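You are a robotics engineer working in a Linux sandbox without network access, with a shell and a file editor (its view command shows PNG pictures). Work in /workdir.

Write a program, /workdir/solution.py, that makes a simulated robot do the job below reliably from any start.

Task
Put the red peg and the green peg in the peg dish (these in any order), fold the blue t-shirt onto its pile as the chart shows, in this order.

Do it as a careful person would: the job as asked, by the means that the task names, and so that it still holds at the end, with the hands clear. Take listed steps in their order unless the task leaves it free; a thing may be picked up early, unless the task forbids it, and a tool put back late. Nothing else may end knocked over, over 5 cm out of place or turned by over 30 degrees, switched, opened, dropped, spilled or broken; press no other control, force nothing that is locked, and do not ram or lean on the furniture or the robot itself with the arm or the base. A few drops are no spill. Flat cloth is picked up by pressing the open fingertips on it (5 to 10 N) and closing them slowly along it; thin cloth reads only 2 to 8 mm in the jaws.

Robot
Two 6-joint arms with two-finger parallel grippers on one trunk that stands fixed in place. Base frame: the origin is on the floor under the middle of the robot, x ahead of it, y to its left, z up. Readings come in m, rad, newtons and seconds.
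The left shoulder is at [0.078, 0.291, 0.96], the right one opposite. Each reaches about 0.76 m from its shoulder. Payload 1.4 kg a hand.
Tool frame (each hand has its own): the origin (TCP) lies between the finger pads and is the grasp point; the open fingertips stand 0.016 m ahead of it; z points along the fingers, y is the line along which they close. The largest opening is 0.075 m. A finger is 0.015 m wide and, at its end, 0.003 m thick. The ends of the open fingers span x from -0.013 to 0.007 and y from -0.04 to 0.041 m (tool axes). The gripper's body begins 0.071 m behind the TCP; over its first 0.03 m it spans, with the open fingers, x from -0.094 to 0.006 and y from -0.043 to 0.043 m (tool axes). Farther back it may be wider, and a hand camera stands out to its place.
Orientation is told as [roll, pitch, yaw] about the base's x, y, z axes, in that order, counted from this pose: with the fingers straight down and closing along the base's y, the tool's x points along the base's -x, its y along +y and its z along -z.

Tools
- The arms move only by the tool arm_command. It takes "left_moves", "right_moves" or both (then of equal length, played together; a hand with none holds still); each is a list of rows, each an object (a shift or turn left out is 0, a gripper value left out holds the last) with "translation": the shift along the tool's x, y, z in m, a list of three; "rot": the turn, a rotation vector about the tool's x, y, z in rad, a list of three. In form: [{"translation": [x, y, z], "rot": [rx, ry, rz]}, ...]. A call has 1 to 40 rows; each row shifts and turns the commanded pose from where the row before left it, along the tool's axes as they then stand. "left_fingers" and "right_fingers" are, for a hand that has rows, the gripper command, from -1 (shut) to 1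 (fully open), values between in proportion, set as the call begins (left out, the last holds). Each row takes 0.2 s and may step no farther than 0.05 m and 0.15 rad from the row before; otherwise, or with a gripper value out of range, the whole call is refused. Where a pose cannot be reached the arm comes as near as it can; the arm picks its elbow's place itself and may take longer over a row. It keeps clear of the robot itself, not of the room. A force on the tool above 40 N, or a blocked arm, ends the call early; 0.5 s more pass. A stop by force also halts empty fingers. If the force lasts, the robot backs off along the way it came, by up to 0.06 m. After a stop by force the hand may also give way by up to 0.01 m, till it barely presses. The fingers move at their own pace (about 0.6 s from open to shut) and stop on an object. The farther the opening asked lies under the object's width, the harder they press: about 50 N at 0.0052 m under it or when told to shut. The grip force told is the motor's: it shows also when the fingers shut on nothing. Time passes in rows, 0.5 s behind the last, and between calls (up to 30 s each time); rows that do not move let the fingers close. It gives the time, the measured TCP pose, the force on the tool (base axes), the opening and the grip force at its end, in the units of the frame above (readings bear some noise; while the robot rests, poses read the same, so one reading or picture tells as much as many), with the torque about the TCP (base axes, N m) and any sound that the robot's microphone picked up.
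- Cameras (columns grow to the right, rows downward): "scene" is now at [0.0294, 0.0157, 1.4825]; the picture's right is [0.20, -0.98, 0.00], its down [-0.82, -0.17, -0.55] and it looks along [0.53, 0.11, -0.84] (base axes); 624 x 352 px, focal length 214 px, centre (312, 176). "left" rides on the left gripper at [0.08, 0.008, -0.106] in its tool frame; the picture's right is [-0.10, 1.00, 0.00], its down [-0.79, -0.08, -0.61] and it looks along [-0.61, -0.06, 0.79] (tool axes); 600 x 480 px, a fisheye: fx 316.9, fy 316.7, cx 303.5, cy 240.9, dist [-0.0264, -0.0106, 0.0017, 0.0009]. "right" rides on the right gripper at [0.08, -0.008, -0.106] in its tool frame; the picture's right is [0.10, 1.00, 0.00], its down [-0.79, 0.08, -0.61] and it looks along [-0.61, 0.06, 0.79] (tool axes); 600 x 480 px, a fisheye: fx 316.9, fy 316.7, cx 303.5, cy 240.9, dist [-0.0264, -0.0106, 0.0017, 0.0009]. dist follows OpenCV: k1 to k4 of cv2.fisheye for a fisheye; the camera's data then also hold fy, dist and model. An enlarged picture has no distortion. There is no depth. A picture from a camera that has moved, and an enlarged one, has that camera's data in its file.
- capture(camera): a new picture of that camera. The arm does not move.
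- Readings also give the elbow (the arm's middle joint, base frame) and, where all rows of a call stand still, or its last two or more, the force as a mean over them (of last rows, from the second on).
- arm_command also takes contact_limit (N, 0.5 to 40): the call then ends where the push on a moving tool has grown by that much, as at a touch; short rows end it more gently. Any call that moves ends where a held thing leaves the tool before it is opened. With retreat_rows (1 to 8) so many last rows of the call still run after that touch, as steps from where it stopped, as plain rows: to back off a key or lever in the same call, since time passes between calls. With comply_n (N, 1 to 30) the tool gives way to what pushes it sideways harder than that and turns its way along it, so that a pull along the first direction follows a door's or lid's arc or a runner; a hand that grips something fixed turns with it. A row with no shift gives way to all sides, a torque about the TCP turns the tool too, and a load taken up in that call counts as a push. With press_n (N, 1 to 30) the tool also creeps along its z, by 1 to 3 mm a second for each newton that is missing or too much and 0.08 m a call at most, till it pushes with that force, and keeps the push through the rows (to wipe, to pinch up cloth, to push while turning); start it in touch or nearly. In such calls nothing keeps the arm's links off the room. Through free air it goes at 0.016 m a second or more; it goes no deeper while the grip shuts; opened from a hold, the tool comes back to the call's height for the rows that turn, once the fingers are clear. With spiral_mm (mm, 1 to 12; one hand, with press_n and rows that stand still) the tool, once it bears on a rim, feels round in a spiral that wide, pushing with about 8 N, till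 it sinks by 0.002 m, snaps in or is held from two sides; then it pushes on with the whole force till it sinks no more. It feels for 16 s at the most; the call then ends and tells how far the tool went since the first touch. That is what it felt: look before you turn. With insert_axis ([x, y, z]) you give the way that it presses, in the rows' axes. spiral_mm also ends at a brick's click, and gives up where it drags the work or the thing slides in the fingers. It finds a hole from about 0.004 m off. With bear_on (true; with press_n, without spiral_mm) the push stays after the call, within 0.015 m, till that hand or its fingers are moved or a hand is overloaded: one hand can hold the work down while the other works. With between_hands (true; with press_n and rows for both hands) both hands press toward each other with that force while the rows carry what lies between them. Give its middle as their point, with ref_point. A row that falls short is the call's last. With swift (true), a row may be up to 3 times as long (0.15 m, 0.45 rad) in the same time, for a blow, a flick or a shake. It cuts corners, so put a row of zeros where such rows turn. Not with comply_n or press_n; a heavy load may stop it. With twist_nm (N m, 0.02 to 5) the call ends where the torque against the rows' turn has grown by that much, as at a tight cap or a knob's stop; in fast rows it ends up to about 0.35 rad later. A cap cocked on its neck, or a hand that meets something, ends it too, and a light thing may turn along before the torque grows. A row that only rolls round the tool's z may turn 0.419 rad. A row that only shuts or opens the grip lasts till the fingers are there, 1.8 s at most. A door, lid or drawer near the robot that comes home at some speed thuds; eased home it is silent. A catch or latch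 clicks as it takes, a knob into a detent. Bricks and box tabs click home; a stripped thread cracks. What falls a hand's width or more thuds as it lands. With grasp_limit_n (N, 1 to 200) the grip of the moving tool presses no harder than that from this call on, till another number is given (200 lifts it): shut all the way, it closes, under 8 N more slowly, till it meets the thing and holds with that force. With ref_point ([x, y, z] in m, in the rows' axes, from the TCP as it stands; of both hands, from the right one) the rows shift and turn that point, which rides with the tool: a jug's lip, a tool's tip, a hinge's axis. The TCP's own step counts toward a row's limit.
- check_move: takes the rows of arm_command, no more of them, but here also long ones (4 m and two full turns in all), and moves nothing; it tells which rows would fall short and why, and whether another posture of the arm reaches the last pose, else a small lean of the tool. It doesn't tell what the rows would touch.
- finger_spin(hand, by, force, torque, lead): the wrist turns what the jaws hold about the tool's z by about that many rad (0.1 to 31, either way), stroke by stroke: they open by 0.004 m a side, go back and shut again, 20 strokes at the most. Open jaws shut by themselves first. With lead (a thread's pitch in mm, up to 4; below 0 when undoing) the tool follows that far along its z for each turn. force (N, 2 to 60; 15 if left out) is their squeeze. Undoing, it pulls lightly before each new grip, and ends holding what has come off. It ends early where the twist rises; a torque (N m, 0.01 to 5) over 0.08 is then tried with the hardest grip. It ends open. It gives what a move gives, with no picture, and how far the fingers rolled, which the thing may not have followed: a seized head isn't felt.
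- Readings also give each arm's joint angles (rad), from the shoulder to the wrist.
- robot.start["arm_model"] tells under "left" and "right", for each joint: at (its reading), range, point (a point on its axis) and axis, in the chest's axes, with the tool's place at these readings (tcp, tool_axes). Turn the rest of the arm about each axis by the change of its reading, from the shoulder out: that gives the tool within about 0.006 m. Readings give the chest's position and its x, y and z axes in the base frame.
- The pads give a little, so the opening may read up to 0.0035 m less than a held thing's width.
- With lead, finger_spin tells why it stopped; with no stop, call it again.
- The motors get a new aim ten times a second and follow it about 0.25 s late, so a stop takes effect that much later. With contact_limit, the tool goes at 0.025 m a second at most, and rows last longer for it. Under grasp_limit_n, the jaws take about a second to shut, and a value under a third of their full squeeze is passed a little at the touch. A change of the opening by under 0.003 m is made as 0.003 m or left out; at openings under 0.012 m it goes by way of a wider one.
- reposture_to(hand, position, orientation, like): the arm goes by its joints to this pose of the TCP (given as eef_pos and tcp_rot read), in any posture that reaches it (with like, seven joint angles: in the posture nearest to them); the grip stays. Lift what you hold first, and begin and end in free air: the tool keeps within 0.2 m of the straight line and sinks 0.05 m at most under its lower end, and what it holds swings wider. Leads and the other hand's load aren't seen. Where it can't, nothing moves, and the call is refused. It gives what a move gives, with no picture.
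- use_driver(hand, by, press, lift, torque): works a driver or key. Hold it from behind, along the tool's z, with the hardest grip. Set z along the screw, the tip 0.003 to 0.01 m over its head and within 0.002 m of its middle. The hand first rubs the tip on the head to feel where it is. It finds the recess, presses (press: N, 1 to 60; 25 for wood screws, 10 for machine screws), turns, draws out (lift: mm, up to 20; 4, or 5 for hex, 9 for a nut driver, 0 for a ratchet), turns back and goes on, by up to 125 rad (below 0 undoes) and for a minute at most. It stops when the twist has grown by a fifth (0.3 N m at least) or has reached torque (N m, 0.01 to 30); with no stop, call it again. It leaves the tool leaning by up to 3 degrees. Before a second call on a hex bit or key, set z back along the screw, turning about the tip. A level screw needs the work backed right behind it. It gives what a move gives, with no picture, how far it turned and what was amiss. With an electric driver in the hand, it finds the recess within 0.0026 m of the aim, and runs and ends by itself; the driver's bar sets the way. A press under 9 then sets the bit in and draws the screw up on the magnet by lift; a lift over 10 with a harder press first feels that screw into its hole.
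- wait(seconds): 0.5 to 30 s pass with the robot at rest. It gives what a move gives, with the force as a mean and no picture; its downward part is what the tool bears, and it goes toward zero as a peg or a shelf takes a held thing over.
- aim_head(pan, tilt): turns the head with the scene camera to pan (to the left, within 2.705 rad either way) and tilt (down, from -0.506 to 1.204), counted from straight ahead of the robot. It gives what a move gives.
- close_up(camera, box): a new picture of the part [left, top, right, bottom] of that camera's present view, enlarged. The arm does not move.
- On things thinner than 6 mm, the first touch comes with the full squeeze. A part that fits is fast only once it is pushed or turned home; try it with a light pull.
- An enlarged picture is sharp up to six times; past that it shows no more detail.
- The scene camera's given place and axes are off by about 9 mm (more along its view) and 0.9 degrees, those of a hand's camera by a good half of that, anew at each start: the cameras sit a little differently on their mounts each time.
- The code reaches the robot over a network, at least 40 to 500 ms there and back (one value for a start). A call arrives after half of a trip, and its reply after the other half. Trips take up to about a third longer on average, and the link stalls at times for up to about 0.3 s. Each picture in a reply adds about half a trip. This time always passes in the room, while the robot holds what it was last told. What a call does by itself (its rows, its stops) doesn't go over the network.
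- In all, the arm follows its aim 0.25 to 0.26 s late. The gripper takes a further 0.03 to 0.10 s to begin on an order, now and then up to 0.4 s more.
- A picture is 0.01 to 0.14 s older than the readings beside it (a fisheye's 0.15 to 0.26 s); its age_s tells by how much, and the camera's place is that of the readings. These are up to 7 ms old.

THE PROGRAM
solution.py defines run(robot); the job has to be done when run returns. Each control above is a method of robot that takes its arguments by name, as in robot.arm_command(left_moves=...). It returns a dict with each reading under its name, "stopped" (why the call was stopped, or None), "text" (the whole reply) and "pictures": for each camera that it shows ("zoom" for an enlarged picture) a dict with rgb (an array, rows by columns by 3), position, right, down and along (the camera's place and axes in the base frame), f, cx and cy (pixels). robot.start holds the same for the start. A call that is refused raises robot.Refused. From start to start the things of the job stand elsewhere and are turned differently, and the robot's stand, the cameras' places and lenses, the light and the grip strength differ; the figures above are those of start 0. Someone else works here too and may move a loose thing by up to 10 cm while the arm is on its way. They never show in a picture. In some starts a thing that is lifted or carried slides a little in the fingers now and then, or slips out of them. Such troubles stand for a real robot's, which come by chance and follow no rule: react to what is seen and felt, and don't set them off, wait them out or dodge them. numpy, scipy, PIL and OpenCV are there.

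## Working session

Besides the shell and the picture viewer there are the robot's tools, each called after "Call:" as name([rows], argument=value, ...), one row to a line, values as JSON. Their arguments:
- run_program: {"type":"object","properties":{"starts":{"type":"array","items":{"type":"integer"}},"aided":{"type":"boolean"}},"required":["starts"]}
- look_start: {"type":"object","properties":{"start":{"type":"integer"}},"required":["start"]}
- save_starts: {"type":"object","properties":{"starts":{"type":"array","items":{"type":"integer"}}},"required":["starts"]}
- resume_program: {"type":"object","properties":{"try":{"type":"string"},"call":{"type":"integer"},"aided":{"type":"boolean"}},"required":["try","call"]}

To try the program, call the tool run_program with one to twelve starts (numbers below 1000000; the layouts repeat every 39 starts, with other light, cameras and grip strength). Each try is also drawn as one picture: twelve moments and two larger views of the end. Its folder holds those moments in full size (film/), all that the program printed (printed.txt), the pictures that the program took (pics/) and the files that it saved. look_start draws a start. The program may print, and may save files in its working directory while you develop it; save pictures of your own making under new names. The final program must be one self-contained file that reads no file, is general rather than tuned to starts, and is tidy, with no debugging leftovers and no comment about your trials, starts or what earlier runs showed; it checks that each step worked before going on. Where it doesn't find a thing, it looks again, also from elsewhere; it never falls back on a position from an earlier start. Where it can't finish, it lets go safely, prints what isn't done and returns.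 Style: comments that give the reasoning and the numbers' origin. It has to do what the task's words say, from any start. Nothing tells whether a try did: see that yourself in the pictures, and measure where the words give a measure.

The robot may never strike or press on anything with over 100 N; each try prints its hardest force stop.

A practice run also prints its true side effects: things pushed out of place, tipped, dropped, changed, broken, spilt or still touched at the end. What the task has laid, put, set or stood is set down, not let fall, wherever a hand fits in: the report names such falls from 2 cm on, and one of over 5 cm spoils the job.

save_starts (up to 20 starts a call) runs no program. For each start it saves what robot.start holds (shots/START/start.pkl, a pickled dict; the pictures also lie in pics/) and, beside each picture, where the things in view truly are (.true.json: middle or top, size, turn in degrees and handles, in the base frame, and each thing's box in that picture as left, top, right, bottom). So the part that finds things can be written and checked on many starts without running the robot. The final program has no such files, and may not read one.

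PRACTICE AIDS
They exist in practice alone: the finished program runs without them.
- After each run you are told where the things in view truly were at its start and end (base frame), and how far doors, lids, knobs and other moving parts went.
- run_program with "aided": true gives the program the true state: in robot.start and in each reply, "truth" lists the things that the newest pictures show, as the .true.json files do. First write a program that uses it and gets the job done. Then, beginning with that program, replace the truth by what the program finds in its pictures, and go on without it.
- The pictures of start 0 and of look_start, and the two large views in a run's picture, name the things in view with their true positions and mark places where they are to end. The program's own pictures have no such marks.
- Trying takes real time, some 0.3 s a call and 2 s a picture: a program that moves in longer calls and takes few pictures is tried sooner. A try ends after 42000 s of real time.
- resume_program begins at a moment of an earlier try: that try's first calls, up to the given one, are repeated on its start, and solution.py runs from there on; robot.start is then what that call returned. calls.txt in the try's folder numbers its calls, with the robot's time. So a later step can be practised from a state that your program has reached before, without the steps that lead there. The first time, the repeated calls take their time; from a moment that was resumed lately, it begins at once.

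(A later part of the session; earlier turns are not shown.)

```bash
cd /workdir && cat p/a_head.py p/b_kin.py p/c_plan.py
```

```text
"""Put two pegs in their dish, then fold a crumpled t-shirt onto its pile."""
import contextlib
import itertools

import cv2
import numpy as np
from scipy import ndimage
from scipy.spatial.transform import Rotation

TABLE = 0.74                       # height of the table top, m
UP = np.array([0.0, 0.0, 1.0])
HANDS = ('left', 'right')
LEFT, RIGHT = 0, 1


class Trouble(Exception):
    """A step that could not be done."""


def length(v):
    return np.sqrt(np.einsum('...i,...i', v, v))


def unit(v):
    return v / (length(v)[..., None] + 1e-12)


def heading(angle):
    return np.stack([np.cos(angle), np.sin(angle)], -1)


def bearing(v):
    return np.arctan2(v[..., 1], v[..., 0])


def across(v):
    """The level vector v turned a quarter to the left."""
    return np.stack([-v[..., 1], v[..., 0]], -1)


def wrap(angle, period=2 * np.pi):
    return (angle + period / 2) % period - period / 2


def at_height(xy, z):
    xy = np.asarray(xy)[..., :2]
    return np.concatenate([xy, np.broadcast_to(z, xy.shape[:-1])[..., None]], -1)


# ---------------------------------------------------------------- kinematics
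# The lengths and ranges are those of robot.start["arm_model"], in closed form: a waist,
# three parallel pitch joints, a sideways lean and a roll whose axis misses the TCP.
SIDE = np.array([1.0, -1.0])
WAIST = np.array([[0.06, 0.3, 0.96], [0.06, -0.3, 0.96]])
SHOULDER, UPPER_ARM, FOREARM, WRIST, ELBOW_ZERO = 0.02, 0.264, 0.2523, 0.0739, 0.2401
WRIST_TO_TCP = np.array([0.044, 0.0, 0.1664])
# The ranges less 0.06 rad for corrections; the elbow also stays 0.3 rad short of straight.
JOINT_MIN = np.array([-2.52, -1.47, ELBOW_ZERO + 0.3, -1.47, 0.1, -2.0])
JOINT_MAX = np.array([2.95, 2.0, 2.99, 1.47, 3.04, 2.0])
STIFFNESS = np.array([80.0, 80.0, 80.0, 10.0, 10.0, 10.0])    # N m/rad, torque over lag
DOWN = np.diag([-1.0, 1.0, -1.0])                              # tool axes at roll = pitch = yaw = 0
TIP = 0.016                                                    # fingertips ahead of the TCP
FULL_OPENING = 0.075
# Balls (x, y, z, radius in tool axes) that cover fingers, body, wrist and hand camera.
TOOL_BALLS = np.array(
    [[0, 0, 0, 0.014], [-0.008, 0, -0.025, 0.025], [-0.025, 0, -0.05, 0.035]]
    + [[x, y, -0.085, 0.022] for x in (-0.078, -0.044, -0.01) for y in (-0.028, 0.028)]
    + [[-0.044, 0, -0.125, 0.034], [-0.044, 0, -0.166, 0.038],
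       [0.08, 0, -0.106, 0.018], [0.035, 0, -0.12, 0.018]])
FOREARM_BALLS = np.linspace(0, 1, 5)[:, None]
RADII = np.r_[TOOL_BALLS[:, 3], np.full(len(FOREARM_BALLS), 0.04)]


def forward(hand, q):
    """TCP, tool axes and ball centres for joint angles; hand may be an array of hands."""
    side = SIDE[hand][..., None]
    waist, shoulder, elbow, pitch, lean, roll = np.moveaxis(q, -1, 0)[..., None]
    out = at_height(heading(-(side * waist)[..., 0]), 0.0)

    def link(angle):
        return np.sin(angle) * out + np.cos(angle) * UP

    pitch, lean, roll = shoulder + elbow + pitch, side * (lean - np.pi / 2), -side * roll
    first = WAIST[hand] + SHOULDER * out + UPPER_ARM * link(shoulder)
    forearm = FOREARM * link(shoulder + elbow - ELBOW_ZERO)
    ahead, aside, back = link(pitch), at_height(across(out), 0.0), link(pitch + np.pi / 2)
    z = np.cos(lean) * ahead + np.sin(lean) * aside
    y = np.cos(lean) * aside - np.sin(lean) * ahead
    axes = np.stack([np.cos(roll) * back + np.sin(roll) * y,
                     np.cos(roll) * y - np.sin(roll) * back, z], -1)
    tcp = first + forearm + WRIST * ahead + axes @ WRIST_TO_TCP
    balls = np.concatenate([tcp[..., None, :] + TOOL_BALLS[:, :3] @ np.swapaxes(axes, -1, -2),
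                            first[..., None, :] + FOREARM_BALLS * forearm[..., None, :]], -2)
    return tcp, axes, balls


def inverse(hand, tcp, axes):
    """Joint angles for tool poses; a pose beyond reach gives a straight elbow."""
    side, wrist = SIDE[hand], tcp - axes @ WRIST_TO_TCP - WAIST[hand]
    azimuth, x, z = bearing(wrist), axes[..., 0], axes[..., 2]
    out = at_height(heading(azimuth), 0.0)
    pitch = wrap(np.arctan2(np.sum(z * out, -1), z[..., 2]) - 2.0) + 2.0
    lean = np.arcsin(np.clip(np.sum(z * np.cross(UP, out), -1), -1, 1))
    back = np.cos(pitch)[..., None] * out - np.sin(pitch)[..., None] * UP
    roll = np.arctan2(np.sum(x * np.cross(z, back), -1), np.sum(x * back, -1))
    far = length(wrist[..., :2]) - SHOULDER - WRIST * np.sin(pitch)
    high = wrist[..., 2] - WRIST * np.cos(pitch)
    bend = np.arccos(np.clip((far ** 2 + high ** 2 - UPPER_ARM ** 2 - FOREARM ** 2)
                             / (2 * UPPER_ARM * FOREARM), -1, 1))
    shoulder = np.arctan2(far, high) - np.arctan2(FOREARM * np.sin(bend),
                                                  UPPER_ARM + FOREARM * np.cos(bend))
    elbow = bend + ELBOW_ZERO
    return np.stack([-side * azimuth, shoulder, elbow, pitch - shoulder - elbow,
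                     np.pi / 2 + side * lean, -side * roll], -1)


def tool_axes(yaw, tilt):
    """Fingers down, closing across the direction yaw, their tips tilted toward it."""
    yaw, tilt = np.broadcast_arrays(yaw, tilt)
    toward = at_height(heading(yaw), 0.0)
    y = np.cross(UP, toward)
    z = np.sin(tilt)[..., None] * toward - np.cos(tilt)[..., None] * UP
    return np.stack([np.cross(y, z), y, z], -1)


def pressing(hand, q, force):
    """The joint command that makes the soft arm at q push straight down with that force."""
    probes = forward(hand, q + 1e-4 * np.vstack([np.zeros(6), np.eye(6)]))[0][:, 2]
    return q - force * (probes[1:] - probes[0]) / 1e-4 / STIFFNESS


# ---------------------------------------------------------------- maps and motion planning
CELL = 0.002                                     # side of a map cell, m
MAP_ORIGIN, MAP_SHAPE = np.array([-0.1, -0.9]), (550, 900)     # rows along x, columns along y
MAP_POINTS = MAP_ORIGIN + CELL * np.stack(np.indices(MAP_SHAPE), -1)
# The trunk's shoulder plate, with the 0.017 m that the robot itself keeps from it.
PLATE = np.array([[-0.3, -0.427, 0.853], [0.174, 0.427, 0.912]])
MARGIN = 0.012                                   # covers the arms' lag and reading errors
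ARM_GAP = 0.05                                   # the robot refuses to bring its arms nearer than this
BOTH = np.array([LEFT, RIGHT])


def sample(field, xy):
    cells = np.moveaxis((np.asarray(xy)[..., :2] - MAP_ORIGIN) / CELL, -1, 0)
    flat = ndimage.map_coordinates(field, cells.reshape(2, -1), float, order=1, mode='nearest')
    return flat.reshape(cells.shape[1:])


def distance_to(mask):
    """Distance of each map cell from a region, below zero inside it."""
    outside, inside = (cv2.distanceTransform(m.astype(np.uint8), cv2.DIST_L2, 5)
                       for m in (mask == 0, mask != 0))
    return np.clip((outside - inside) * CELL, -1, 1)


def box_distance(excess):
    return length(np.maximum(excess, 0)) + np.minimum(excess.max(-1), 0)


class Room:
    """What the arms keep clear of: table, trunk, and named blocks that stand on the table."""

    def __init__(self):
        self.blocks = {}

    def put(self, name, mask, top):
        self.blocks[name] = (distance_to(mask), top)

    def clearance(self, balls):
        """Free space round each ball; the two finger balls may touch the table."""
        free = box_distance(np.abs(balls - PLATE.mean(0)) - np.ptp(PLATE, axis=0) / 2)
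        free[..., 2:] = np.minimum(free[..., 2:], balls[..., 2:, 2] - TABLE)
        for field, top in self.blocks.values():
            excess = np.stack([sample(field, balls), balls[..., 2] - top], -1)
            free = np.minimum(free, box_distance(excess))
        return free - RADII


def arm_gaps(a, b):
    """Free space between each ball of one arm and each of the other."""
    square = (np.sum(a * a, -1)[..., :, None] + np.sum(b * b, -1)[..., None, :]
              - 2 * a @ np.swapaxes(b, -1, -2))
    return np.sqrt(np.maximum(square, 0)) - RADII[:, None] - RADII - ARM_GAP


def refine(room, path, fixed, points, axes, pull, twist):
    """Bend a joint path (steps, hands, joints) toward wanted TCPs and axes (Gauss-Newton).

    pull and twist weigh the points and axes; what is marked fixed stays. The weights put
    joint ranges and clearance first, then the points, the axes and smoothness. Returns the
    path and its worst fault in metres: a point missed, or a ball far inside the margin.
    """
    steps = len(path)
    loose = np.repeat(~fixed.ravel(), 6)
    change = np.diff(np.eye(steps), axis=0)
    smooth = np.kron(0.03 ** 2 * change.T @ change, np.diag([1, 1, 1, 0.4, 0.4, 0.3] * 2))
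    probes = 1e-4 * np.vstack([np.zeros(12), np.eye(12)]).reshape(13, 1, 2, 6)

    def errors(q):
        tcp, now, balls = forward(BOTH, q)
        gaps = arm_gaps(balls[..., 0, :, :], balls[..., 1, :, :])
        free = np.minimum(room.clearance(balls), np.stack([gaps.min(-1), gaps.min(-2)], -2))
        turn = (now - axes) * twist[..., None, None]
        return np.concatenate([pull[..., None] * (tcp - points), 2 * np.minimum(free - MARGIN, 0),
                               turn[..., 1], turn[..., 2],
                               2 * (q - np.clip(q, JOINT_MIN, JOINT_MAX))], -1)

    def cost(q):
        return np.sum(errors(q) ** 2) + q.ravel() @ smooth @ q.ravel()

    worst, damping = cost(path), 1e-3
    for _ in range(30):
        error = errors(path + probes).reshape(13, steps, -1)
        slope = np.moveaxis(error[1:] - error[0], 0, 1) / 1e-4
        normal = smooth.copy()
        for k, block in enumerate(slope @ np.swapaxes(slope, 1, 2)):
            normal[12 * k:12 * k + 12, 12 * k:12 * k + 12] += block
        descent = -(slope @ error[0][..., None]).ravel() - smooth @ path.ravel()
        normal, before = normal[np.ix_(loose, loose)], worst
        for _ in range(7):
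            trial = path.copy()
            trial.reshape(-1)[loose] += np.linalg.solve(normal + damping * np.eye(len(normal)),
                                                        descent[loose])
            if (value := cost(trial)) < worst:
                path, worst, damping = trial, value, damping / 4
                break
            damping = damping * 6 + 1e-5
        if before - worst < 0.003 * before:
            break
    path = np.where(fixed[..., None], path, np.clip(path, JOINT_MIN - 0.02, JOINT_MAX + 0.02))
    error = errors(path)
    fault = np.maximum(length(error[..., :3]) * (pull >= 1),
                       -error[..., 3:3 + len(RADII)].min(-1) / 2)
    return path, np.max(fault * ~fixed)


def plan_transit(room, start, goals, height=TABLE + 0.13):
    """A path to joint goals {hand: q} that climbs steeply and crosses above the heap."""
    end = np.array([goals.get(hand, start[hand]) for hand in BOTH])
    share = 0.5 - 0.5 * np.cos(np.linspace(0, np.pi, 14))
    path = start + share[:, None, None] * (end - start)
    points, axes, _ = forward(BOTH, path)
    ramps = [points[k, :, 2] + 3 * length((points - points[k])[..., :2]) for k in (0, -1)]
    points[..., 2] = np.maximum(points[..., 2], np.minimum(height, np.minimum(*ramps)))
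    fixed = np.tile([hand not in goals for hand in BOTH], (len(path), 1))
    fixed[[0, -1]] = True
    weights = np.ones(fixed.shape)
    return refine(room, path, fixed, points, axes, 0.2 * weights, 0.01 * weights)


def plan_carry(room, start, tracks, turns=None, twist=0.012):
    """A path on which TCPs follow {hand: points} and keep their axes, or take on {hand: axes}."""
    steps = 1 + len(next(iter(tracks.values())))
    path = np.tile(start, (steps, 1, 1))
    points, axes, _ = forward(BOTH, path)
    fixed = np.ones((steps, 2), bool)
    for hand, track in tracks.items():
        points[1:, hand], fixed[1:, hand] = track, False
    for hand, end in (turns or {}).items():
        if end.ndim == 2:
            turn = Rotation.from_matrix(end @ axes[0, hand].T).as_rotvec()
            end = Rotation.from_rotvec(np.linspace(0 * turn, turn, steps)[1:]).as_matrix() @ axes[0, hand]
        axes[1:, hand] = end
    weights = np.ones(fixed.shape)
    return refine(room, path, fixed, points, axes, weights, twist * weights)


def grips(room, hand, point, closing, slack, max_tilt, spin=0.0, lean=0.0):
    """Poses with both fingertips level at a point, best first: their costs and joints.

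    closing is the wanted direction of the jaws' travel, and slack how far it may be off;
    spin is how far the last joint will have to turn afterwards, and lean lowers the
    finger that is on the side toward which closing points.
    """
    off, flip, tilt = (a.ravel() for a in np.meshgrid(
        np.linspace(-1, 1, 15), (-0.5 * np.pi, 0.5 * np.pi), np.linspace(-1, 1, 13) * max_tilt))
    axes = tool_axes(closing + off * slack + flip, tilt)
    axes = Rotation.from_rotvec(lean * at_height(across(heading(closing)), 0.0)).as_matrix() @ axes
    tcp = point - TIP * axes[..., 2] + 0.007 * np.abs(np.sin(tilt))[:, None] * UP
    q = inverse(hand, np.stack([tcp, tcp + 0.04 * UP]), axes)
    spare = np.minimum(q - JOINT_MIN, JOINT_MAX - q).min((0, 2))
    free = room.clearance(forward(hand, q[0])[2]).min(-1)
    roll = np.maximum(np.abs(q[0, :, 5]), np.abs(q[0, :, 5] + spin))
    cost = (0.5 * off ** 2 + 4 * tilt ** 2 + 0.05 * roll ** 2 + 3 * np.maximum(roll - JOINT_MAX[5], 0)
            + 2 * np.maximum(0.15 - spare, 0) + 30 * np.maximum(2 * MARGIN - free, 0))
    order = [k for k in np.argsort(cost) if spare[k] > 0 and free[k] > MARGIN / 2]
    return cost[order], q[0, order]


def best_pair(left, right):
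    """The cheapest two grips, one of each hand, that keep the arms apart: cost and joints."""
    if not (len(left[0]) and len(right[0])):
        return np.inf, None
    (cost_l, q_l), (cost_r, q_r) = ([a[::len(a) // 50 + 1] for a in g] for g in (left, right))
    gap = arm_gaps(forward(LEFT, q_l)[2][:, None], forward(RIGHT, q_r)[2]).min((-1, -2))
    cost = np.where(gap > 0, cost_l[:, None] + cost_r + 20 * np.maximum(0.03 - gap, 0), np.inf)
    i, j = np.unravel_index(np.argmin(cost), cost.shape)
    return cost[i, j], {LEFT: q_l[i], RIGHT: q_r[j]}
```

```bash
cd /workdir && cat p/d_see.py p/e_arms.py
```

```text
# ---------------------------------------------------------------- seeing
class View:
    """One picture: its geometry, and the colour classes of its pixels."""

    def __init__(self, picture):
        self.rgb = np.asarray(picture['rgb'])
        self.position = np.array(picture['position'], float)
        self.axes = np.array([picture[k] for k in ('right', 'down', 'along')], float)
        self.focal = np.array([picture['f'], picture.get('fy', picture['f'])])
        self.centre = np.array([picture['cx'], picture['cy']])
        self.fisheye = picture['dist'] if picture.get('model') == 'fisheye' else None
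        # Logarithms of colour ratios do not change with shade; the 6 calms dark pixels.
        red, green, blue = np.moveaxis(
            np.log(cv2.GaussianBlur(self.rgb.astype(np.float32), (0, 0), 0.7) + 6), -1, 0)
        r, b = red - green, blue - green
        self.warmth, self.light = r - b, np.maximum(np.maximum(red, green), blue)
        self.vivid = np.abs(r)
        # Wood reads r = 0 to 0.2 and b = -0.1 to -0.4; each limit is about half way to a thing.
        lit = self.light > np.log(30)
        self.red = lit & (r + 0.5 * b > 0.25) & (r > 0.35)
        self.green = lit & (r < -0.12) & (b < -0.2) & (r + b < -0.5)
        self.yellow = lit & (b < -0.9) & (np.abs(r - 0.1) < 0.3)
        self.blue = lit & (b - r > 0.42) & (b > 0.08)
        # The printed sun is paler than the dish, but has blue all round it.
        within_blue = ndimage.binary_fill_holes(ndimage.binary_dilation(self.blue, iterations=2))
        self.sun = within_blue & (b < -0.55) & (np.abs(r - 0.1) < 0.3)

    def _radius(self, angle):
        if self.fisheye is None:
            return np.tan(np.minimum(angle, 1.5))
        return angle * np.polyval(np.r_[self.fisheye[::-1], 1], angle ** 2)

    def pixels(self, points):
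        local = (points - self.position) @ self.axes.T
        off_axis = length(local[..., :2]) + 1e-9
        scale = self._radius(np.arctan2(off_axis, local[..., 2])) / off_axis
        return self.centre + self.focal * local[..., :2] * scale[..., None]

    def rays(self, pixels):
        offset = (np.asarray(pixels, float) - self.centre) / self.focal
        table = np.linspace(0, 1.4, 400)
        angle = np.interp(length(offset), self._radius(table), table)
        return at_height(unit(offset) * np.sin(angle)[..., None], np.cos(angle)) @ self.axes

    def cast(self, pixels, z):
        """Where the pixels' rays meet the level z."""
        rays = self.rays(pixels)
        return (self.position + rays * (z - self.position[2]) / np.minimum(rays[..., 2:], -0.02))[..., :2]

    def on_level(self, z, *images, points=MAP_POINTS):
        """Pixel images laid out as maps, as if all they show lay at the level z."""
        where = np.clip(self.pixels(at_height(points, z)), -9, 9999).astype(np.float32)
        maps = [cv2.remap(image.astype(np.float32), where, None, cv2.INTER_LINEAR) for image in images]
        return [m > 0.5 if image.dtype == bool else m for m, image in zip(maps, images)]


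def disc(radius):
    return cv2.getStructuringElement(cv2.MORPH_ELLIPSE, (2 * round(radius / CELL) + 1,) * 2)


def grown(mask, by):
    """A map region grown by some metres, or shrunk if they are below zero."""
    return (cv2.dilate if by > 0 else cv2.erode)(mask.astype(np.uint8), disc(abs(by))) > 0


def area(mask):
    return np.count_nonzero(mask) * CELL ** 2


def parts(mask, least):
    """The connected parts of a map region that cover at least some square metres, largest first."""
    _, labels, facts, _ = cv2.connectedComponentsWithStats(mask.astype(np.uint8))
    sizes = facts[1:, cv2.CC_STAT_AREA] * CELL ** 2
    return [labels == k + 1 for k in np.argsort(-sizes) if sizes[k] >= least]


def outline(mask):
    """The outer border of a region's largest part, anticlockwise, in metres."""
    borders = cv2.findContours(mask.astype(np.uint8), cv2.RETR_EXTERNAL, cv2.CHAIN_APPROX_NONE)[0]
    return MAP_ORIGIN + CELL * max(borders, key=cv2.contourArea)[:, 0, ::-1]


def polygon(corners):
    cells = np.round(16 * (np.asarray(corners) - MAP_ORIGIN) / CELL).astype(np.int32)
    return cv2.fillPoly(np.zeros(MAP_SHAPE, np.uint8), [cells[:, ::-1]], 1, shift=4) > 0


def hull(mask):
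    return polygon(cv2.convexHull(MAP_POINTS[mask].astype(np.float32))[:, 0])


def rectangle(mask):
    """Middle, size (short, long) and direction of the long side of the least box round a region."""
    middle, size, degrees = cv2.minAreaRect(MAP_POINTS[mask].astype(np.float32))
    return np.array(middle), np.sort(size), np.radians(degrees + 90 * (size[0] < size[1]))


def box_of(mask, up):
    """Middle, direction, width and length of a boxy region that lies within 0.35 rad of a direction.

    The outermost 2 % at each side do not count, so that a small tip does not move the box.
    """
    ups = heading(bearing(up) + np.linspace(-0.35, 0.35, 71))
    axes = np.stack([across(ups), ups], 1)
    low, high = np.percentile(axes @ MAP_POINTS[mask].T, [2, 98], axis=-1)
    best = np.argmin(ndimage.uniform_filter1d(np.prod(high - low, -1), 7))
    return (low + high)[best] / 2 @ axes[best], ups[best], *(high - low)[best] / 0.96


def straight_side(mask, outward):
    """A point on the longest straight piece of a region's border that faces about outward,
    that piece's own normal, and its length."""
    border = outline(mask)
    normals = -across(unit(np.roll(border, -5, 0) - np.roll(border, 5, 0)))
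    border = border[(normals @ outward > 0.85) & ((border - MAP_POINTS[mask].mean(0)) @ outward > 0)]
    if len(border) < 10:
        return MAP_POINTS[mask].mean(0), outward, 0.0
    reach = heading(bearing(outward) + np.linspace(-0.3, 0.3, 41)) @ border.T
    on_line = (np.abs(reach[:, ::3, None] - reach[:, None]) < 0.004).reshape(-1, len(border))
    points = border[on_line[np.argmax(on_line.sum(1))]]
    normal = np.linalg.eigh(np.cov(points.T))[1][:, 0]
    normal *= np.sign(normal @ outward)
    return points.mean(0) + CELL / 2 * normal, normal, len(points) * CELL


def cloth_map(view, z=TABLE):
    """Map of the blue cloth, with its print: all that is less warm than wood between blue."""
    blue, warmth, light = view.on_level(z, view.blue, view.warmth, view.light)
    blue = grown(grown(blue, -0.002), 0.002)
    closed = grown(grown(blue, 0.016), -0.016)
    ring = grown(closed, 0.03) & ~closed & (light > np.log(90))
    if not ring.any():
        return blue
    pale = (warmth < np.median(warmth[ring]) - 0.2) & (light > np.log(90))
    return ndimage.binary_fill_holes(blue | closed & pale)


def find_front(view, things):
    """Map of how far each cell lies behind the table's front edge.

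    The edge is the longest straight step from dim to bright that has all things behind it.
    If none shows, the table reaches under the trunk.
    """
    light = cv2.GaussianBlur(view.on_level(TABLE, view.light)[0], (0, 0), 2)
    seen = ~grown((light < np.log(85)) | things, 0.014) & (length(MAP_POINTS - [0.3, 0]) < 0.65)
    slope = np.stack(np.gradient(light), -1)
    seen &= length(slope) > 0.008
    points, slope, held = MAP_POINTS[seen], unit(slope[seen]), MAP_POINTS[things][::20]
    best = (0.3 * 0.004 / CELL ** 2, heading(0.0), 0.1)      # an edge shows for 0.3 m at least
    for inward in heading(np.radians(np.arange(-70, 70, 0.5))):
        along = slope @ inward
        votes, steps = np.histogram(points @ inward, 200, (-0.2, 0.6),
                                    weights=np.sign(along) * (np.abs(along) > 0.95))
        votes = np.convolve(votes, [0.25, 0.5, 0.25], 'same') * (steps[1:] < np.min(held @ inward) + 0.02)
        if votes.max() > best[0]:
            best = (votes.max(), inward, steps[np.argmax(votes) + 1])
    return MAP_POINTS @ best[1] - best[2]


def find_chart(view, things, depth):
    """Map of the chart, which stands on the table and is less warm in colour than the wood."""
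    warmth, light = (cv2.medianBlur(m, 5) for m in view.on_level(TABLE, view.warmth, view.light))
    ring = grown(things, 0.05) & ~grown(things, 0.025) & (depth > 0.02) & (light > np.log(90))
    pale = ((warmth < np.median(warmth[ring]) - 0.12) & (light > np.median(light[ring]) - 0.3)
            & (np.abs(depth - 0.47) < 0.27) & ~grown(things, 0.01) & (length(MAP_POINTS) < 1.0))
    writing = np.abs(cv2.Laplacian(light, cv2.CV_32F))
    found = parts(grown(grown(pale, 0.008), -0.028), 0.004)
    if not found:
        return np.zeros(MAP_SHAPE, bool)
    return hull(grown(max(found, key=lambda part: writing[part].sum()), 0.022))


def find_cloths(view):
    """Maps of the broad blue things within reach, from left to right."""
    blue = cloth_map(view) & (length(MAP_POINTS - [0.1, 0]) < 0.85)
    cores = parts(grown(blue, -0.024), 0.0005)
    found = [grown(core, 0.04) & blue for core in cores if length(MAP_POINTS[core].mean(0)) < 0.85]
    return sorted(found, key=lambda part: -MAP_POINTS[part][:, 1].mean())


def find_dish(view):
    """Map of the yellow dish at the height of its rim, or None."""
    yellow = grown(grown(view.on_level(TABLE + 0.025, view.yellow)[0], 0.006), -0.006)
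    found = parts(yellow & (length(MAP_POINTS) < 1.0), 0.006)
    return hull(found[0]) if found else None


# ---------------------------------------------------------------- the robot
# Each joint trails its command by LAG_BIAS +- LAG_FRICTION (rad), by the way it last turned.
LAG_BIAS = np.array([0.0, 0.003, -0.005, 0.004, -0.001, 0.0])
LAG_FRICTION = np.array([0.004, 0.012, 0.011, 0.008, 0.006, 0.006])
PARK = np.array([inverse(hand, np.array([0.16, 0.47 * SIDE[hand], 1.04]),
                         tool_axes(1.05 * SIDE[hand], 0.2)) for hand in BOTH])


class Body:
    """Arms and cameras: plays joint paths as rows, and takes pictures."""

    def __init__(self, robot):
        self.robot, self.reading, self.room = robot, robot.start, Room()
        self.aim = self.joints()              # what the arms were last told
        self.mounts = ([], [])                # measured errors of the hand cameras' places
        self.offsets = ([np.zeros(2)], [np.zeros(2)])   # where a hand found things, less where the head did
        self.pinched = [DOWN, DOWN]           # tool axes in which the held cloth lies untwisted
        for hand in BOTH:
            self._correct_mount(hand, View(robot.start['pictures'][HANDS[hand]]))

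    def pose(self, hand):
        turn = Rotation.from_euler('xyz', self.reading[HANDS[hand] + '_tcp_rot'])
        return np.array(self.reading[HANDS[hand] + '_eef_pos']), turn.as_matrix() @ DOWN

    def joints(self):
        return np.array([inverse(hand, *self.pose(hand)) for hand in BOTH])

    def tip(self, hand):
        tcp, axes = self.pose(hand)
        return tcp + TIP * axes[:, 2]

    def opening(self, hand):
        return self.reading[HANDS[hand] + '_gripper_width']

    def force(self, hand):
        return np.array(self.reading[HANDS[hand] + '_contact_force'])

    def _send(self, path, hands, opening, **options):
        call = {}
        for hand in hands:
            tcp, axes, _ = forward(hand, np.vstack([self.aim[hand], path[:, hand]]))
            back = np.swapaxes(axes[:-1], 1, 2)
            shifts = (back @ np.diff(tcp, axis=0)[..., None])[..., 0]
            turns = Rotation.from_matrix(back @ axes[1:]).as_rotvec()
            call[HANDS[hand] + '_moves'] = [{'translation': shift, 'rot': turn} for shift, turn
                                            in zip(shifts.tolist(), turns.tolist())]
            if opening is not None:
                call[HANDS[hand] + '_fingers'] = float(2 * opening / FULL_OPENING - 1)
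        self.reading = self.robot.arm_command(**call, **options)
        # After a stop the robot counts on from where the arms are.
        done = not self.reading['stopped']
        self.aim[hands] = (path[-1] if done else self.joints())[hands]
        for hand in [hand for hand in hands if f'{HANDS[hand]} hand out of reach' in self.reading['text']]:
            self._settle(hand)
            done = False
        return done

    def _settle(self, hand):
        """Make the present pose the commanded one, which is unknown after rows that fell short."""
        self.aim[hand], name = self.joints()[hand], HANDS[hand]
        with contextlib.suppress(self.robot.Refused):
            self.reading = self.robot.reposture_to(hand=name, position=self.reading[name + '_eef_pos'],
                                                   orientation=self.reading[name + '_tcp_rot'])

    def play(self, path, hands, speed=0.24, opening=None, **options):
        """Follow a joint path from where the arms are, at one speed or one for each of its legs.

        False if a stop ended it.
        """
        hands, path = list(hands), np.array(path)
        path[1:] += LAG_BIAS + LAG_FRICTION * np.tanh(np.diff(path, axis=0) / 0.008)
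        path[0] = self.aim
        knots = np.arange(len(path))
        fine = np.linspace(0, knots[-1], 8 * knots[-1] + 1)

        def along(where):
            return np.apply_along_axis(lambda q: np.interp(where, knots, q), 0, path)

        tcp, axes, _ = forward(np.array(hands), along(fine)[:, hands])
        # A row lasts 0.2 s, and may shift 0.05 m and turn 0.15 rad, or three times that if swift.
        swift = np.max(speed) > 0.245
        shift = length(np.diff(tcp, axis=0)) / (0.2 * np.repeat(speed * np.ones(knots[-1]), 8)[:, None])
        turn = length(np.diff(axes, axis=0).reshape(len(fine) - 1, -1, 9)) / np.sqrt(2)
        rows = np.r_[0, np.cumsum(np.maximum(shift, turn / (0.3 if swift else 0.14)).max(1) + 1e-6)]
        path = along(np.interp(np.linspace(0, rows[-1], int(rows[-1]) + 2)[1:], rows, fine))
        if swift:
            options['swift'] = True
        return all(self._send(path[k:k + 40], hands, opening, **options)
                   for k in range(0, len(path), 40))

    def fingers(self, hands, opening, **options):
        """Open or shut the jaws. Rows that creep by a hair take less time than one that stands still."""
        self._send(self.aim + 0.0004 * np.array([1, -1, 0])[:, None, None], list(hands), opening, **options)

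    def lead(self, tracks, twist=0.1, turns=None, **options):
        """Lead the TCPs through {hand: points}; twist tells how firmly they keep their axes."""
        path, fault = plan_carry(self.room, self.joints(), tracks, turns, twist)
        note('lead fault', fault)  #dev
        return self.play(path, tracks, **options)

    def press(self, targets, force, opening=None):
        """Bring the TCPs down to {hand: point} and push on what is there with about that force.

        The soft arm is commanded past the point; where the surface proves to be lower than
        reckoned, the force falls short and the push is renewed from where the hand has got to.
        """
        tracks = {hand: point + np.outer([0.025, 0.012, 0], UP) for hand, point in targets.items()}
        path, fault = plan_carry(self.room, self.joints(), tracks, twist=0.1)
        note('press fault', fault)  #dev
        hands, speed = list(targets), [0.2, 0.1, 0.04, 0.05]        # a faster touch is a knock
        for _ in range(3):
            pushed = [pressing(hand, path[-1, hand], force) for hand in BOTH]
            self.play([*path, pushed], hands, speed, opening)
            hands = [hand for hand in hands if not 0.75 * force < self.force(hand)[2] < force + 6]
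            if not hands:
                break
            path, speed = self.joints()[None], 0.05

    def transit(self, goals, speed=0.45, **options):
        """Go to joint goals {hand: q} through free air."""
        path, fault = plan_transit(self.room, self.joints(), goals)
        note('transit fault', fault)  #dev
        if fault > 2 * MARGIN:
            raise Trouble('no free way for the arms')
        return self.play(path, goals, speed, **options)

    def park(self, hands=BOTH, **options):
        """Take the hands out of the scene camera's view."""
        away = {hand: PARK[hand] for hand in hands if np.abs(self.aim[hand] - PARK[hand]).max() > 0.1}
        if away:
            self.transit(away, **options)

    def scene(self, region=None):
        """A picture from the head, enlarged to some points on the table if they are given."""
        if region is None:
            self.wide = View(self.robot.capture(camera='scene')['pictures']['scene'])
            return self.wide
        pixels, size = self.wide.pixels(at_height(region, TABLE)), self.wide.rgb.shape[1::-1]
        box = np.clip([pixels.min(0), pixels.max(0)], 0, size).astype(int)
        return View(self.robot.close_up(camera='scene', box=box.ravel().tolist())['pictures']['zoom'])

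    def hand_view(self, hand):
        """A picture from a hand, in which places compare well with that hand's readings."""
        picture = self.robot.capture(camera=HANDS[hand])['pictures'][HANDS[hand]]
        return self._correct_mount(hand, View(picture))

    def _correct_mount(self, hand, view):
        """Shift the camera so that it sees the two fingertips where they are."""
        tcp, axes = self.pose(hand)
        dark = (view.light < np.log(75)) & ~view.blue
        labels = cv2.connectedComponents(cv2.medianBlur(dark.astype(np.uint8), 5))[1]
        column, row = view.pixels(tcp - 0.08 * axes[:, 2]).astype(int)
        gripper = dark & (labels == np.bincount(labels[row - 30:row, column - 40:column + 40].ravel(),
                                                dark[row - 30:row, column - 40:column + 40].ravel()).argmax())
        view.hidden = cv2.dilate((gripper | (view.light < np.log(16))).astype(np.uint8), np.ones((9, 9))) > 0
        half = self.opening(hand) / 2 + 0.0015
        tips = tcp + np.array([[0.005, -half, TIP], [0.005, half, TIP]]) @ axes.T
        expected, seen = view.pixels(tips), []
        for column, row in expected.astype(int):
            rows, columns = np.nonzero(gripper[row - 45:row + 40, column - 35:column + 35])
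            if len(rows) and 0 < rows.min() and np.count_nonzero(rows < rows.min() + 8) < 90:
                seen.append([column - 35 + columns[rows < rows.min() + 3].mean(), row - 45 + rows.min()])
        if half > 0.018 and len(seen) == 2 and length(np.diff(seen - expected, axis=0)[0]) < 16:
            rays = view.rays(seen)
            off_ray = np.eye(3) - rays[:, :, None] * rays[:, None, :]
            self.mounts[hand].append(axes.T @ np.linalg.solve(
                off_ray.sum(0) + 0.02 * np.eye(3), np.einsum('kij,kj', off_ray, tips - view.position)))
            note('mount', hand, self.mounts[hand][-1] * 1000)  #dev
        if self.mounts[hand]:
            view.position += axes @ np.median(self.mounts[hand], 0)
        return view


def shifted(hand, q, by):
    """The joints for the pose of q moved by a vector."""
    tcp, axes, _ = forward(hand, q)
    return inverse(hand, tcp + by, axes)
```

```bash
cd /workdir && cat p/f_pegs.py tools/dev.py emu.sh build.sh rep.sh && cat /tmp/h_fold_017.py | sed -n '/def lay_out/,/def fold_far/p'
```

```text
# ---------------------------------------------------------------- the table and the pegs
PEG_HEIGHT, DISH_FLOOR, DISH_RIM, PILE_TOP = 0.016, TABLE + 0.004, TABLE + 0.03, TABLE + 0.042


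class Table:
    """Where things are, as the head camera last saw them with the arms parked."""

    def __init__(self, body):
        self.body = body
        body.park()
        body.robot.aim_head(pan=0.0, tilt=1.0)
        self.depth = self.chart = self.pile = None
        self.survey()

    def survey(self):
        self.body.park()
        view = self.view = self.body.scene()
        cloths, self.dish = find_cloths(view), find_dish(view)
        if not cloths or self.dish is None:
            raise Trouble('the shirt or the dish is not in sight')
        room, things = self.body.room, np.any(cloths + [self.dish], 0)
        if self.depth is None:
            self.depth = find_front(view, things)
            self.chart = find_chart(view, things, self.depth)
            room.put('chart', self.chart, TABLE + 0.27)
        self.shirt = cloths[0]
        self.pile = hull(cloths[-1]) if len(cloths) > 1 else np.zeros(MAP_SHAPE, bool)
        room.put('pile', self.pile, PILE_TOP)
        room.put('dish', self.dish & ~grown(self.dish, -0.006), DISH_RIM)

    def free_ground(self):
        """Map of the distance to the nearest thing or edge."""
        return np.minimum(distance_to(self.shirt | self.pile | self.dish | self.chart), self.depth)


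def find_peg(view, colour, allowed):
    """Middle and direction of the peg of that colour within a map region, or None."""
    mask, vivid, light = view.on_level(TABLE + PEG_HEIGHT / 2, getattr(view, colour), view.vivid, view.light)
    found = parts(grown(grown(mask & allowed, 0.006), -0.006), 0.0003)
    for part in sorted(found, key=lambda part: -np.percentile(vivid[part], 90)):
        middle, size, _ = rectangle(part)
        on_table = np.percentile(light[grown(part, 0.03) & ~part], 75) > np.log(120)
        if size[0] < 0.045 and size[1] < 0.11 and on_table:
            return middle, bearing(np.linalg.eigh(np.cov(MAP_POINTS[part].T))[1][:, 1])
    return None


def peg_route(room, peg, goals, max_tilt):
    """The best hand, and its grips on a peg and at one of some goals (point, direction, slack).

    Both grips have nearly the same tilt, so that the peg comes down level.
    """
    best = (np.inf, None)
    for hand in BOTH:
        cost, q = grips(room, hand, at_height(peg[0], TABLE), peg[1] + np.pi / 2, 0.25, max_tilt)
        for point, direction, slack in goals if len(q) else []:
            cost_to, q_to = grips(room, hand, point, direction + np.pi / 2, slack, max_tilt)
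            tilt, tilt_to = (forward(hand, a)[1][:, 2, 0] for a in (q, q_to))
            total = cost[:, None] + cost_to + np.where(np.abs(tilt[:, None] - tilt_to) < 0.14, 0, np.inf)
            if total.size and total.min() < best[0]:
                i, j = np.unravel_index(np.argmin(total), total.shape)
                best = (total.min(), (hand, q[i], q_to[j]))
    return best[1]


def peg_goals(table, colour):
    """Places for a peg in the dish, and free spots on the way there for a change of hands."""
    middle, _, turn = rectangle(table.dish)
    other = find_peg(table.view, 'green' if colour == 'red' else 'red', grown(table.dish, -0.01))
    # The pegs lie side by side, 0.022 m to either side of the dish's middle.
    ways = turn + np.pi / 2 * np.arange(4)
    if other is not None:
        ways = [min(other[1] + np.pi * np.arange(2),
                    key=lambda way: across(heading(way)) @ (other[0] - middle))]
    free = MAP_POINTS[(table.free_ground() > 0.06) & (MAP_POINTS[..., 0] > 0.24)][::41]
    spots = free[np.argsort(length(free - [0.3, 0.05]))[:40:4]]
    return ([(at_height(middle + 0.022 * across(heading(way)), DISH_FLOOR), way, 0.5) for way in ways],
            [(at_height(spot, TABLE), 0.0, np.pi / 2) for spot in spots])


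def carry_peg(body, table, colour, peg):
    """One try to bring a peg into the dish, or else to where the other hand reaches it."""
    in_dish, on_the_way = peg_goals(table, colour)
    # Look from close by, since the peg may have been moved and the head camera is 0.02 m off.
    for _ in range(3):
        for max_tilt, direct in itertools.product((0.5, 0.75), (True, False)):
            goals = in_dish if direct else [g for g in on_the_way if length(g[0][:2] - peg[0]) > 0.15]
            if route := peg_route(body.room, peg, goals, max_tilt):
                break
        else:
            raise Trouble(f'the {colour} peg is out of reach')
        hand, grip, goal = route
        body.park([1 - hand])
        body.transit({hand: shifted(hand, grip, 0.06 * UP)}, opening=FULL_OPENING)
        planned, peg = peg, find_peg(body.hand_view(hand), colour, length(MAP_POINTS - peg[0]) < 0.15)
        note('peg', colour, planned, 'hand', hand, 'dish', bool(direct), 'seen', peg)  #dev
        if peg is None:
            return
        if length(peg[0] - planned[0]) < 0.025 and abs(wrap(peg[1] - planned[1], np.pi)) < 0.2:
            break
    low = forward(hand, grip)[0] + at_height(peg[0] - planned[0], 0.0)
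    body.press({hand: low}, 5.0, opening=0.042)
    body.fingers([hand], 0.0, grasp_limit_n=25)
    held = 0.008 < body.opening(hand) < 0.024
    if not (body.lead({hand: [low + 0.06 * UP]}, opening=None if held else 0.042) and held
            and body.transit({hand: shifted(hand, goal, 0.06 * UP)}, speed=0.24)):
        return
    low = forward(hand, goal)[0]
    if direct:
        dish = find_dish(body.hand_view(hand))
        note('dish', rectangle(table.dish)[0], dish is not None and rectangle(dish))  #dev
        if dish is not None and rectangle(dish)[1][0] > 0.1:
            low[:2] += rectangle(dish)[0] - rectangle(table.dish)[0]
            body.room.put('dish', dish & ~grown(dish, -0.006), DISH_RIM)
    body.press({hand: low}, 4.0)
    body.fingers([hand], 0.032, grasp_limit_n=200)
    body.lead({hand: [low + 0.06 * UP]})


def put_pegs(body, table):
    for _ in range(10):
        reach = (table.depth > 0) & (length(MAP_POINTS) < 0.9) & ~table.chart & ~table.pile
        pegs = {colour: find_peg(table.view, colour, reach) for colour in ('red', 'green')}
        loose = [colour for colour, peg in pegs.items()
                 if peg is None or sample(distance_to(table.dish), peg[0]) > -0.008]
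        if not loose:
            return
        found = [colour for colour in loose if pegs[colour]]
        if not found:
            raise Trouble(f'the {loose[0]} peg is not in sight')
        carry_peg(body, table, found[0], pegs[found[0]])
        table.survey()
    raise Trouble('the pegs are not in the dish')


# ---- development only
import time as _time, builtins as _b, pickle as _pk, traceback as _tb
np.set_printoptions(precision=3, suppress=True, linewidth=220)
_log = open('log.txt', 'w')
_T0 = _time.time(); CAP = 55; import os as _os, re as _re; START = int(_re.findall(r'\d+', _os.getcwd())[-1])
def note(*a): _b.print('   #', *[round(float(x), 4) if isinstance(x, (float, np.floating)) else x for x in a], file=_log, flush=True)
def dump(name, img): cv2.imwrite(name + '.png', img)
class Spy:
    def __init__(s, r): s.r = r; s.start = r.start; s.Refused = r.Refused; s.n = 0; s.body = None; s.truth = r.start.get('truth'); s.cpu = _time.process_time()
    def __getattr__(s, name):
        def call(**kw):
            if _time.time() - _T0 > CAP * 60: raise TimeoutError('dev cap')
            t = _time.time(); cpu = _time.process_time() - s.cpu; r = getattr(s.r, name)(**kw); s.n += 1; s.truth = r.get('truth', s.truth)
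            hs = [h for h in HANDS if h + '_moves' in kw]
            msg = f"{s.n:3d} t={r.get('t')} cpu {cpu:.1f} real {_time.time() - t:.0f} {name} " + ' '.join(f'{k}={len(v) if "moves" in k else round(v, 2) if isinstance(v, float) else v}' for k, v in kw.items())
            for h in hs: msg += f"\n      {h[0]} p={np.array(r[h + '_eef_pos'])} F={r[h + '_contact_force']} w={r[h + '_gripper_width']}"
            for l in r['text'].split('\n'):
                if l and not l.startswith(('t:', 'chest', 'head', 'left_', 'right_', 'left joints allow', 'right joints allow')) and name not in ('capture', 'close_up'): msg += '\n      !! ' + l[:300]
            _b.print(msg, file=_log, flush=True); s.cpu = _time.process_time(); return r
        return call
def true(body, name='blue t-shirt'):
    return next((t for t in body.robot.truth or [] if t['name'] == name and 'centre' in t), None)
_send0 = Body._send
def _send1(s, path, hands, opening, **o):
    ok = _send0(s, path, hands, opening, **o)
    note('lag mm', *[((s.pose(h)[0] - forward(h, s.aim[h])[0]) * 1000).round(0) for h in hands], 'mrad', *[((s.aim[h] - s.joints()[h]) * 1000).round(0) for h in hands]); return ok
Body._send = _send1
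def run(robot):
    try: main(Spy(robot))
    except Exception: note(_tb.format_exc())
def look(body, tag):
    p = np.array([body.tip(h) for h in BOTH if np.abs(body.aim[h] - PARK[h]).max() > 0.2]); m = p.mean(0)
    c = body.wide.pixels(m - UP * max(m[2] - TABLE - 0.04, 0) / 2 + [0.04, 0, 0]); r = np.array([110, 62]) * (1.4 if m[2] > 1.05 else 1.0)
    body.robot.close_up(camera='scene', box=np.clip([c - r, c + r], 0, [624, 352]).astype(int).ravel().tolist()); tell(body, tag)
def tell(body, tag):
    t = true(body); note('TRUE', tag, t and {k: t.get(k) for k in ('own_corners', 'neck', 'lies_open', 'top_z')}, 'tips', body.tip(0), body.tip(1))
_fs = find_shirt
def find_shirt(body, table, *a):
    r = _fs(body, table, *a); tell(body, 'seen'); return r
PEEK = False
def peek(body, hands):
    if PEEK:
        for h in hands: body.robot.capture(camera=HANDS[h])
def resumed(robot):
    robot.start = dict(robot.start); robot.start['pictures'] = {h: robot.capture(camera=h)['pictures'][h] for h in HANDS}
    return Body(robot)
#!/bin/bash
# two at a time
cd /workdir; export OMP_NUM_THREADS=1 OPENBLAS_NUM_THREADS=1; cp solution.py /tmp/sol_$$.py; export SOL=/tmp/sol_$$.py
printf '%s\n' "$@" | xargs -P2 -n1 python sim/emu.py 2>&1
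#!/bin/bash
# development build: parts + dev aids + experiment
cd /workdir; cat p/[a-y]_*.py tools/dev.py ${1:-e.py} > solution.py
#!/bin/bash
# rep.sh dir... : sheet of zooms + key notes
cd /workdir; F=""; for d in "$@"; do [ -d $d/pics ] && F="$F $(ls $d/pics/*zoom.png)" || F="$F $(ls $d/*zoom.png)"; echo "== $d"; grep -h "spread:\|SLIP\|# box\|# stage\|DONE\|corners apart\|print share\|# hung" $d/log.txt | grep -v "note(" | sed 's/   # //' | tr '\n' '|' | cut -c1-${W:-1500}; echo; done
python tools/sheet.py view/a.png ${C:-6} ${S:-0.45} $F
def lay_out(body, table, stage, sleeve_hand, beyond):
    """Lay the shirt down toward the robot, held by one side; the face to the robot goes down.

    If that is the print, and it is known how far each hand holds it beyond the side seam, they
    also fold that side back over the shirt. Returns whether they did.
    """
    spread = hang_out(body, stage.at(0.255), stage.along, TABLE + 0.43, 0.38)
    look(body, 'hung')  #dev
    folding = beyond is not None and faces_robot(body)
    fold, tracks, alongs = -FOLDED_WIDTH / 2, {}, SIDE * spread / 2 - 0.025 * SIDE[sleeve_hand]
    for hand in BOTH:
        hold = HALF_BODY - 0.01 + beyond[hand] if beyond else SLEEVE_HOLD if hand == sleeve_hand else HEM_HOLD
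        # The hands run ahead of the cloth at first, so that its far tips are drawn out flat.
        way = [(0.255, 0.255 + hold), (0.23, 0.215 + hold), (-0.02, 0.07 + hold), (fold - 0.01, hold + fold + 0.01)]
        if not folding:
            way.append((fold - 0.02, 0.015))
        tracks[hand] = [at_height(stage.at(out, alongs[hand]), TABLE + TIP + height) for out, height in way]
    carry(body, tracks, speed=0.3)
    if folding:
        edge, out, seen = straight_side(find_shirt(body, table, stage.middle)[1], stage.out)
        note('far seam', (edge - stage.middle) @ stage.out, np.degrees(bearing(out) - bearing(stage.out)), 'seen', seen)  #dev
        if seen < 0.05 or (edge - stage.middle) @ stage.out < 0.07:
            edge, out = stage.at(0.137), stage.out
        spots = {}
        for hand in BOTH:
            tip = body.tip(hand)
            short = ((edge + np.median(body.offsets[hand], 0) - tip[:2]) @ out - FOLDED_WIDTH + beyond[hand]
                     - NEAR_LOOP[int(hand == sleeve_hand)])
            spots[hand], tracks[hand] = tip[:2] + short * out, [at_height(tip[:2] + 0.8 * short * out, TABLE + 0.05)]
            note('near fold', hand, 'beyond', beyond[hand], 'short', short, 'edge', (edge - stage.middle) @ out)  #dev
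        carry(body, tracks, speed=0.15)
        carry(body, {hand: [at_height(spot, TABLE + TIP + 0.012)] for hand, spot in spots.items()}, speed=0.15)
        look(body, 'down')  #dev
    let_go(body, BOTH)
    body.park()
    return folding


def far_corners(cloth, out, sleeve_hand):
    """Picks for the far hem corner and the top of the far sleeve, or None if they do not show."""
    up = SIDE[sleeve_hand] * across(out)
    hem = within(cloth, farthest(cloth, unit(out - 0.8 * up)) + 0.015 * up, 0.0)
    sleeve = within(cloth, farthest(cloth, unit(out + 0.4 * up)) - 0.03 * out + 0.02 * up, 0.012)
    note('corners apart', length(hem - sleeve), 'area', area(cloth))  #dev
    if not (area(cloth) > 0.06 and 0.24 < length(hem - sleeve) < 0.42):
        return None
    return {1 - sleeve_hand: (within(cloth, hem + 0.01 * up, 0.0), bearing(up), 0.7), sleeve_hand: (sleeve, bearing(out), np.pi / 2)}


class Spread:
    """The shirt as it lies with its near side folded in, measured from that fold and the hem."""

    def __init__(self, cloth, stage, sleeve_hand):
        fold, near, straight = straight_side(cloth, -stage.out)
        self.cloth, self.out, self.sleeve_hand = cloth, -near, sleeve_hand
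        self.up = SIDE[sleeve_hand] * across(self.out)
        hem, down, _ = straight_side(cloth, -self.up)
        self.origin = fold + ((hem - fold) @ self.up) * self.up
        out, up = ((MAP_POINTS[cloth] - self.origin) @ axis for axis in (self.out, self.up))
        widths = [out[np.abs(up - place) < CELL].max(initial=0) for place in (0.03, 0.2)]
        self.neat = (abs(up.max() - SHIRT_LENGTH) < 0.04 and out.max() - widths[1] > 0.03
                     and all(abs(width - HALF_BODY - FOLDED_WIDTH / 2) < 0.035 for width in widths))
        note('spread: area', area(cloth), 'length', up.max(), 'span', out.max(), 'widths', np.array(widths), 'straight', straight, 'neat', self.neat, 'hem skew', np.degrees(np.arcsin(down @ self.out)))  #dev


def turn_over(body, starts, ends, height, level, lean=0.0):
    """Fold held edges over, from {hand: point} to {hand: point}, in a flat arc of some height."""
    tracks, turns = {}, {}
    for hand in starts:
        start, way = starts[hand] + body.offsets[hand][-1], ends[hand] - starts[hand]
        rise = min(height, 0.35 * length(way))
        turn = Rotation.from_rotvec(lean * at_height(across(unit(way)), 0.0)).as_matrix()
        turns[hand] = turn @ body.pinched[hand]
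        tracks[hand] = [at_height(start + share * way, TABLE + low * (level - TABLE) + high * rise + 0.005) - TIP * turns[hand][:, 2]
                        for share, low, high in ((0.04, 0, 0.5), (0.16, 0, 0.9), (0.4, 0, 1), (0.7, 0.3, 0.95), (0.92, 0.7, 0.5), (1, 1, 0))]
    carry(body, tracks, turns, speed=0.2, twist=0.03)
    look(body, 'down'); peek(body, starts)  #dev
    let_go(body, starts)
    body.park()


def fold_far_side(body, shirt):
```

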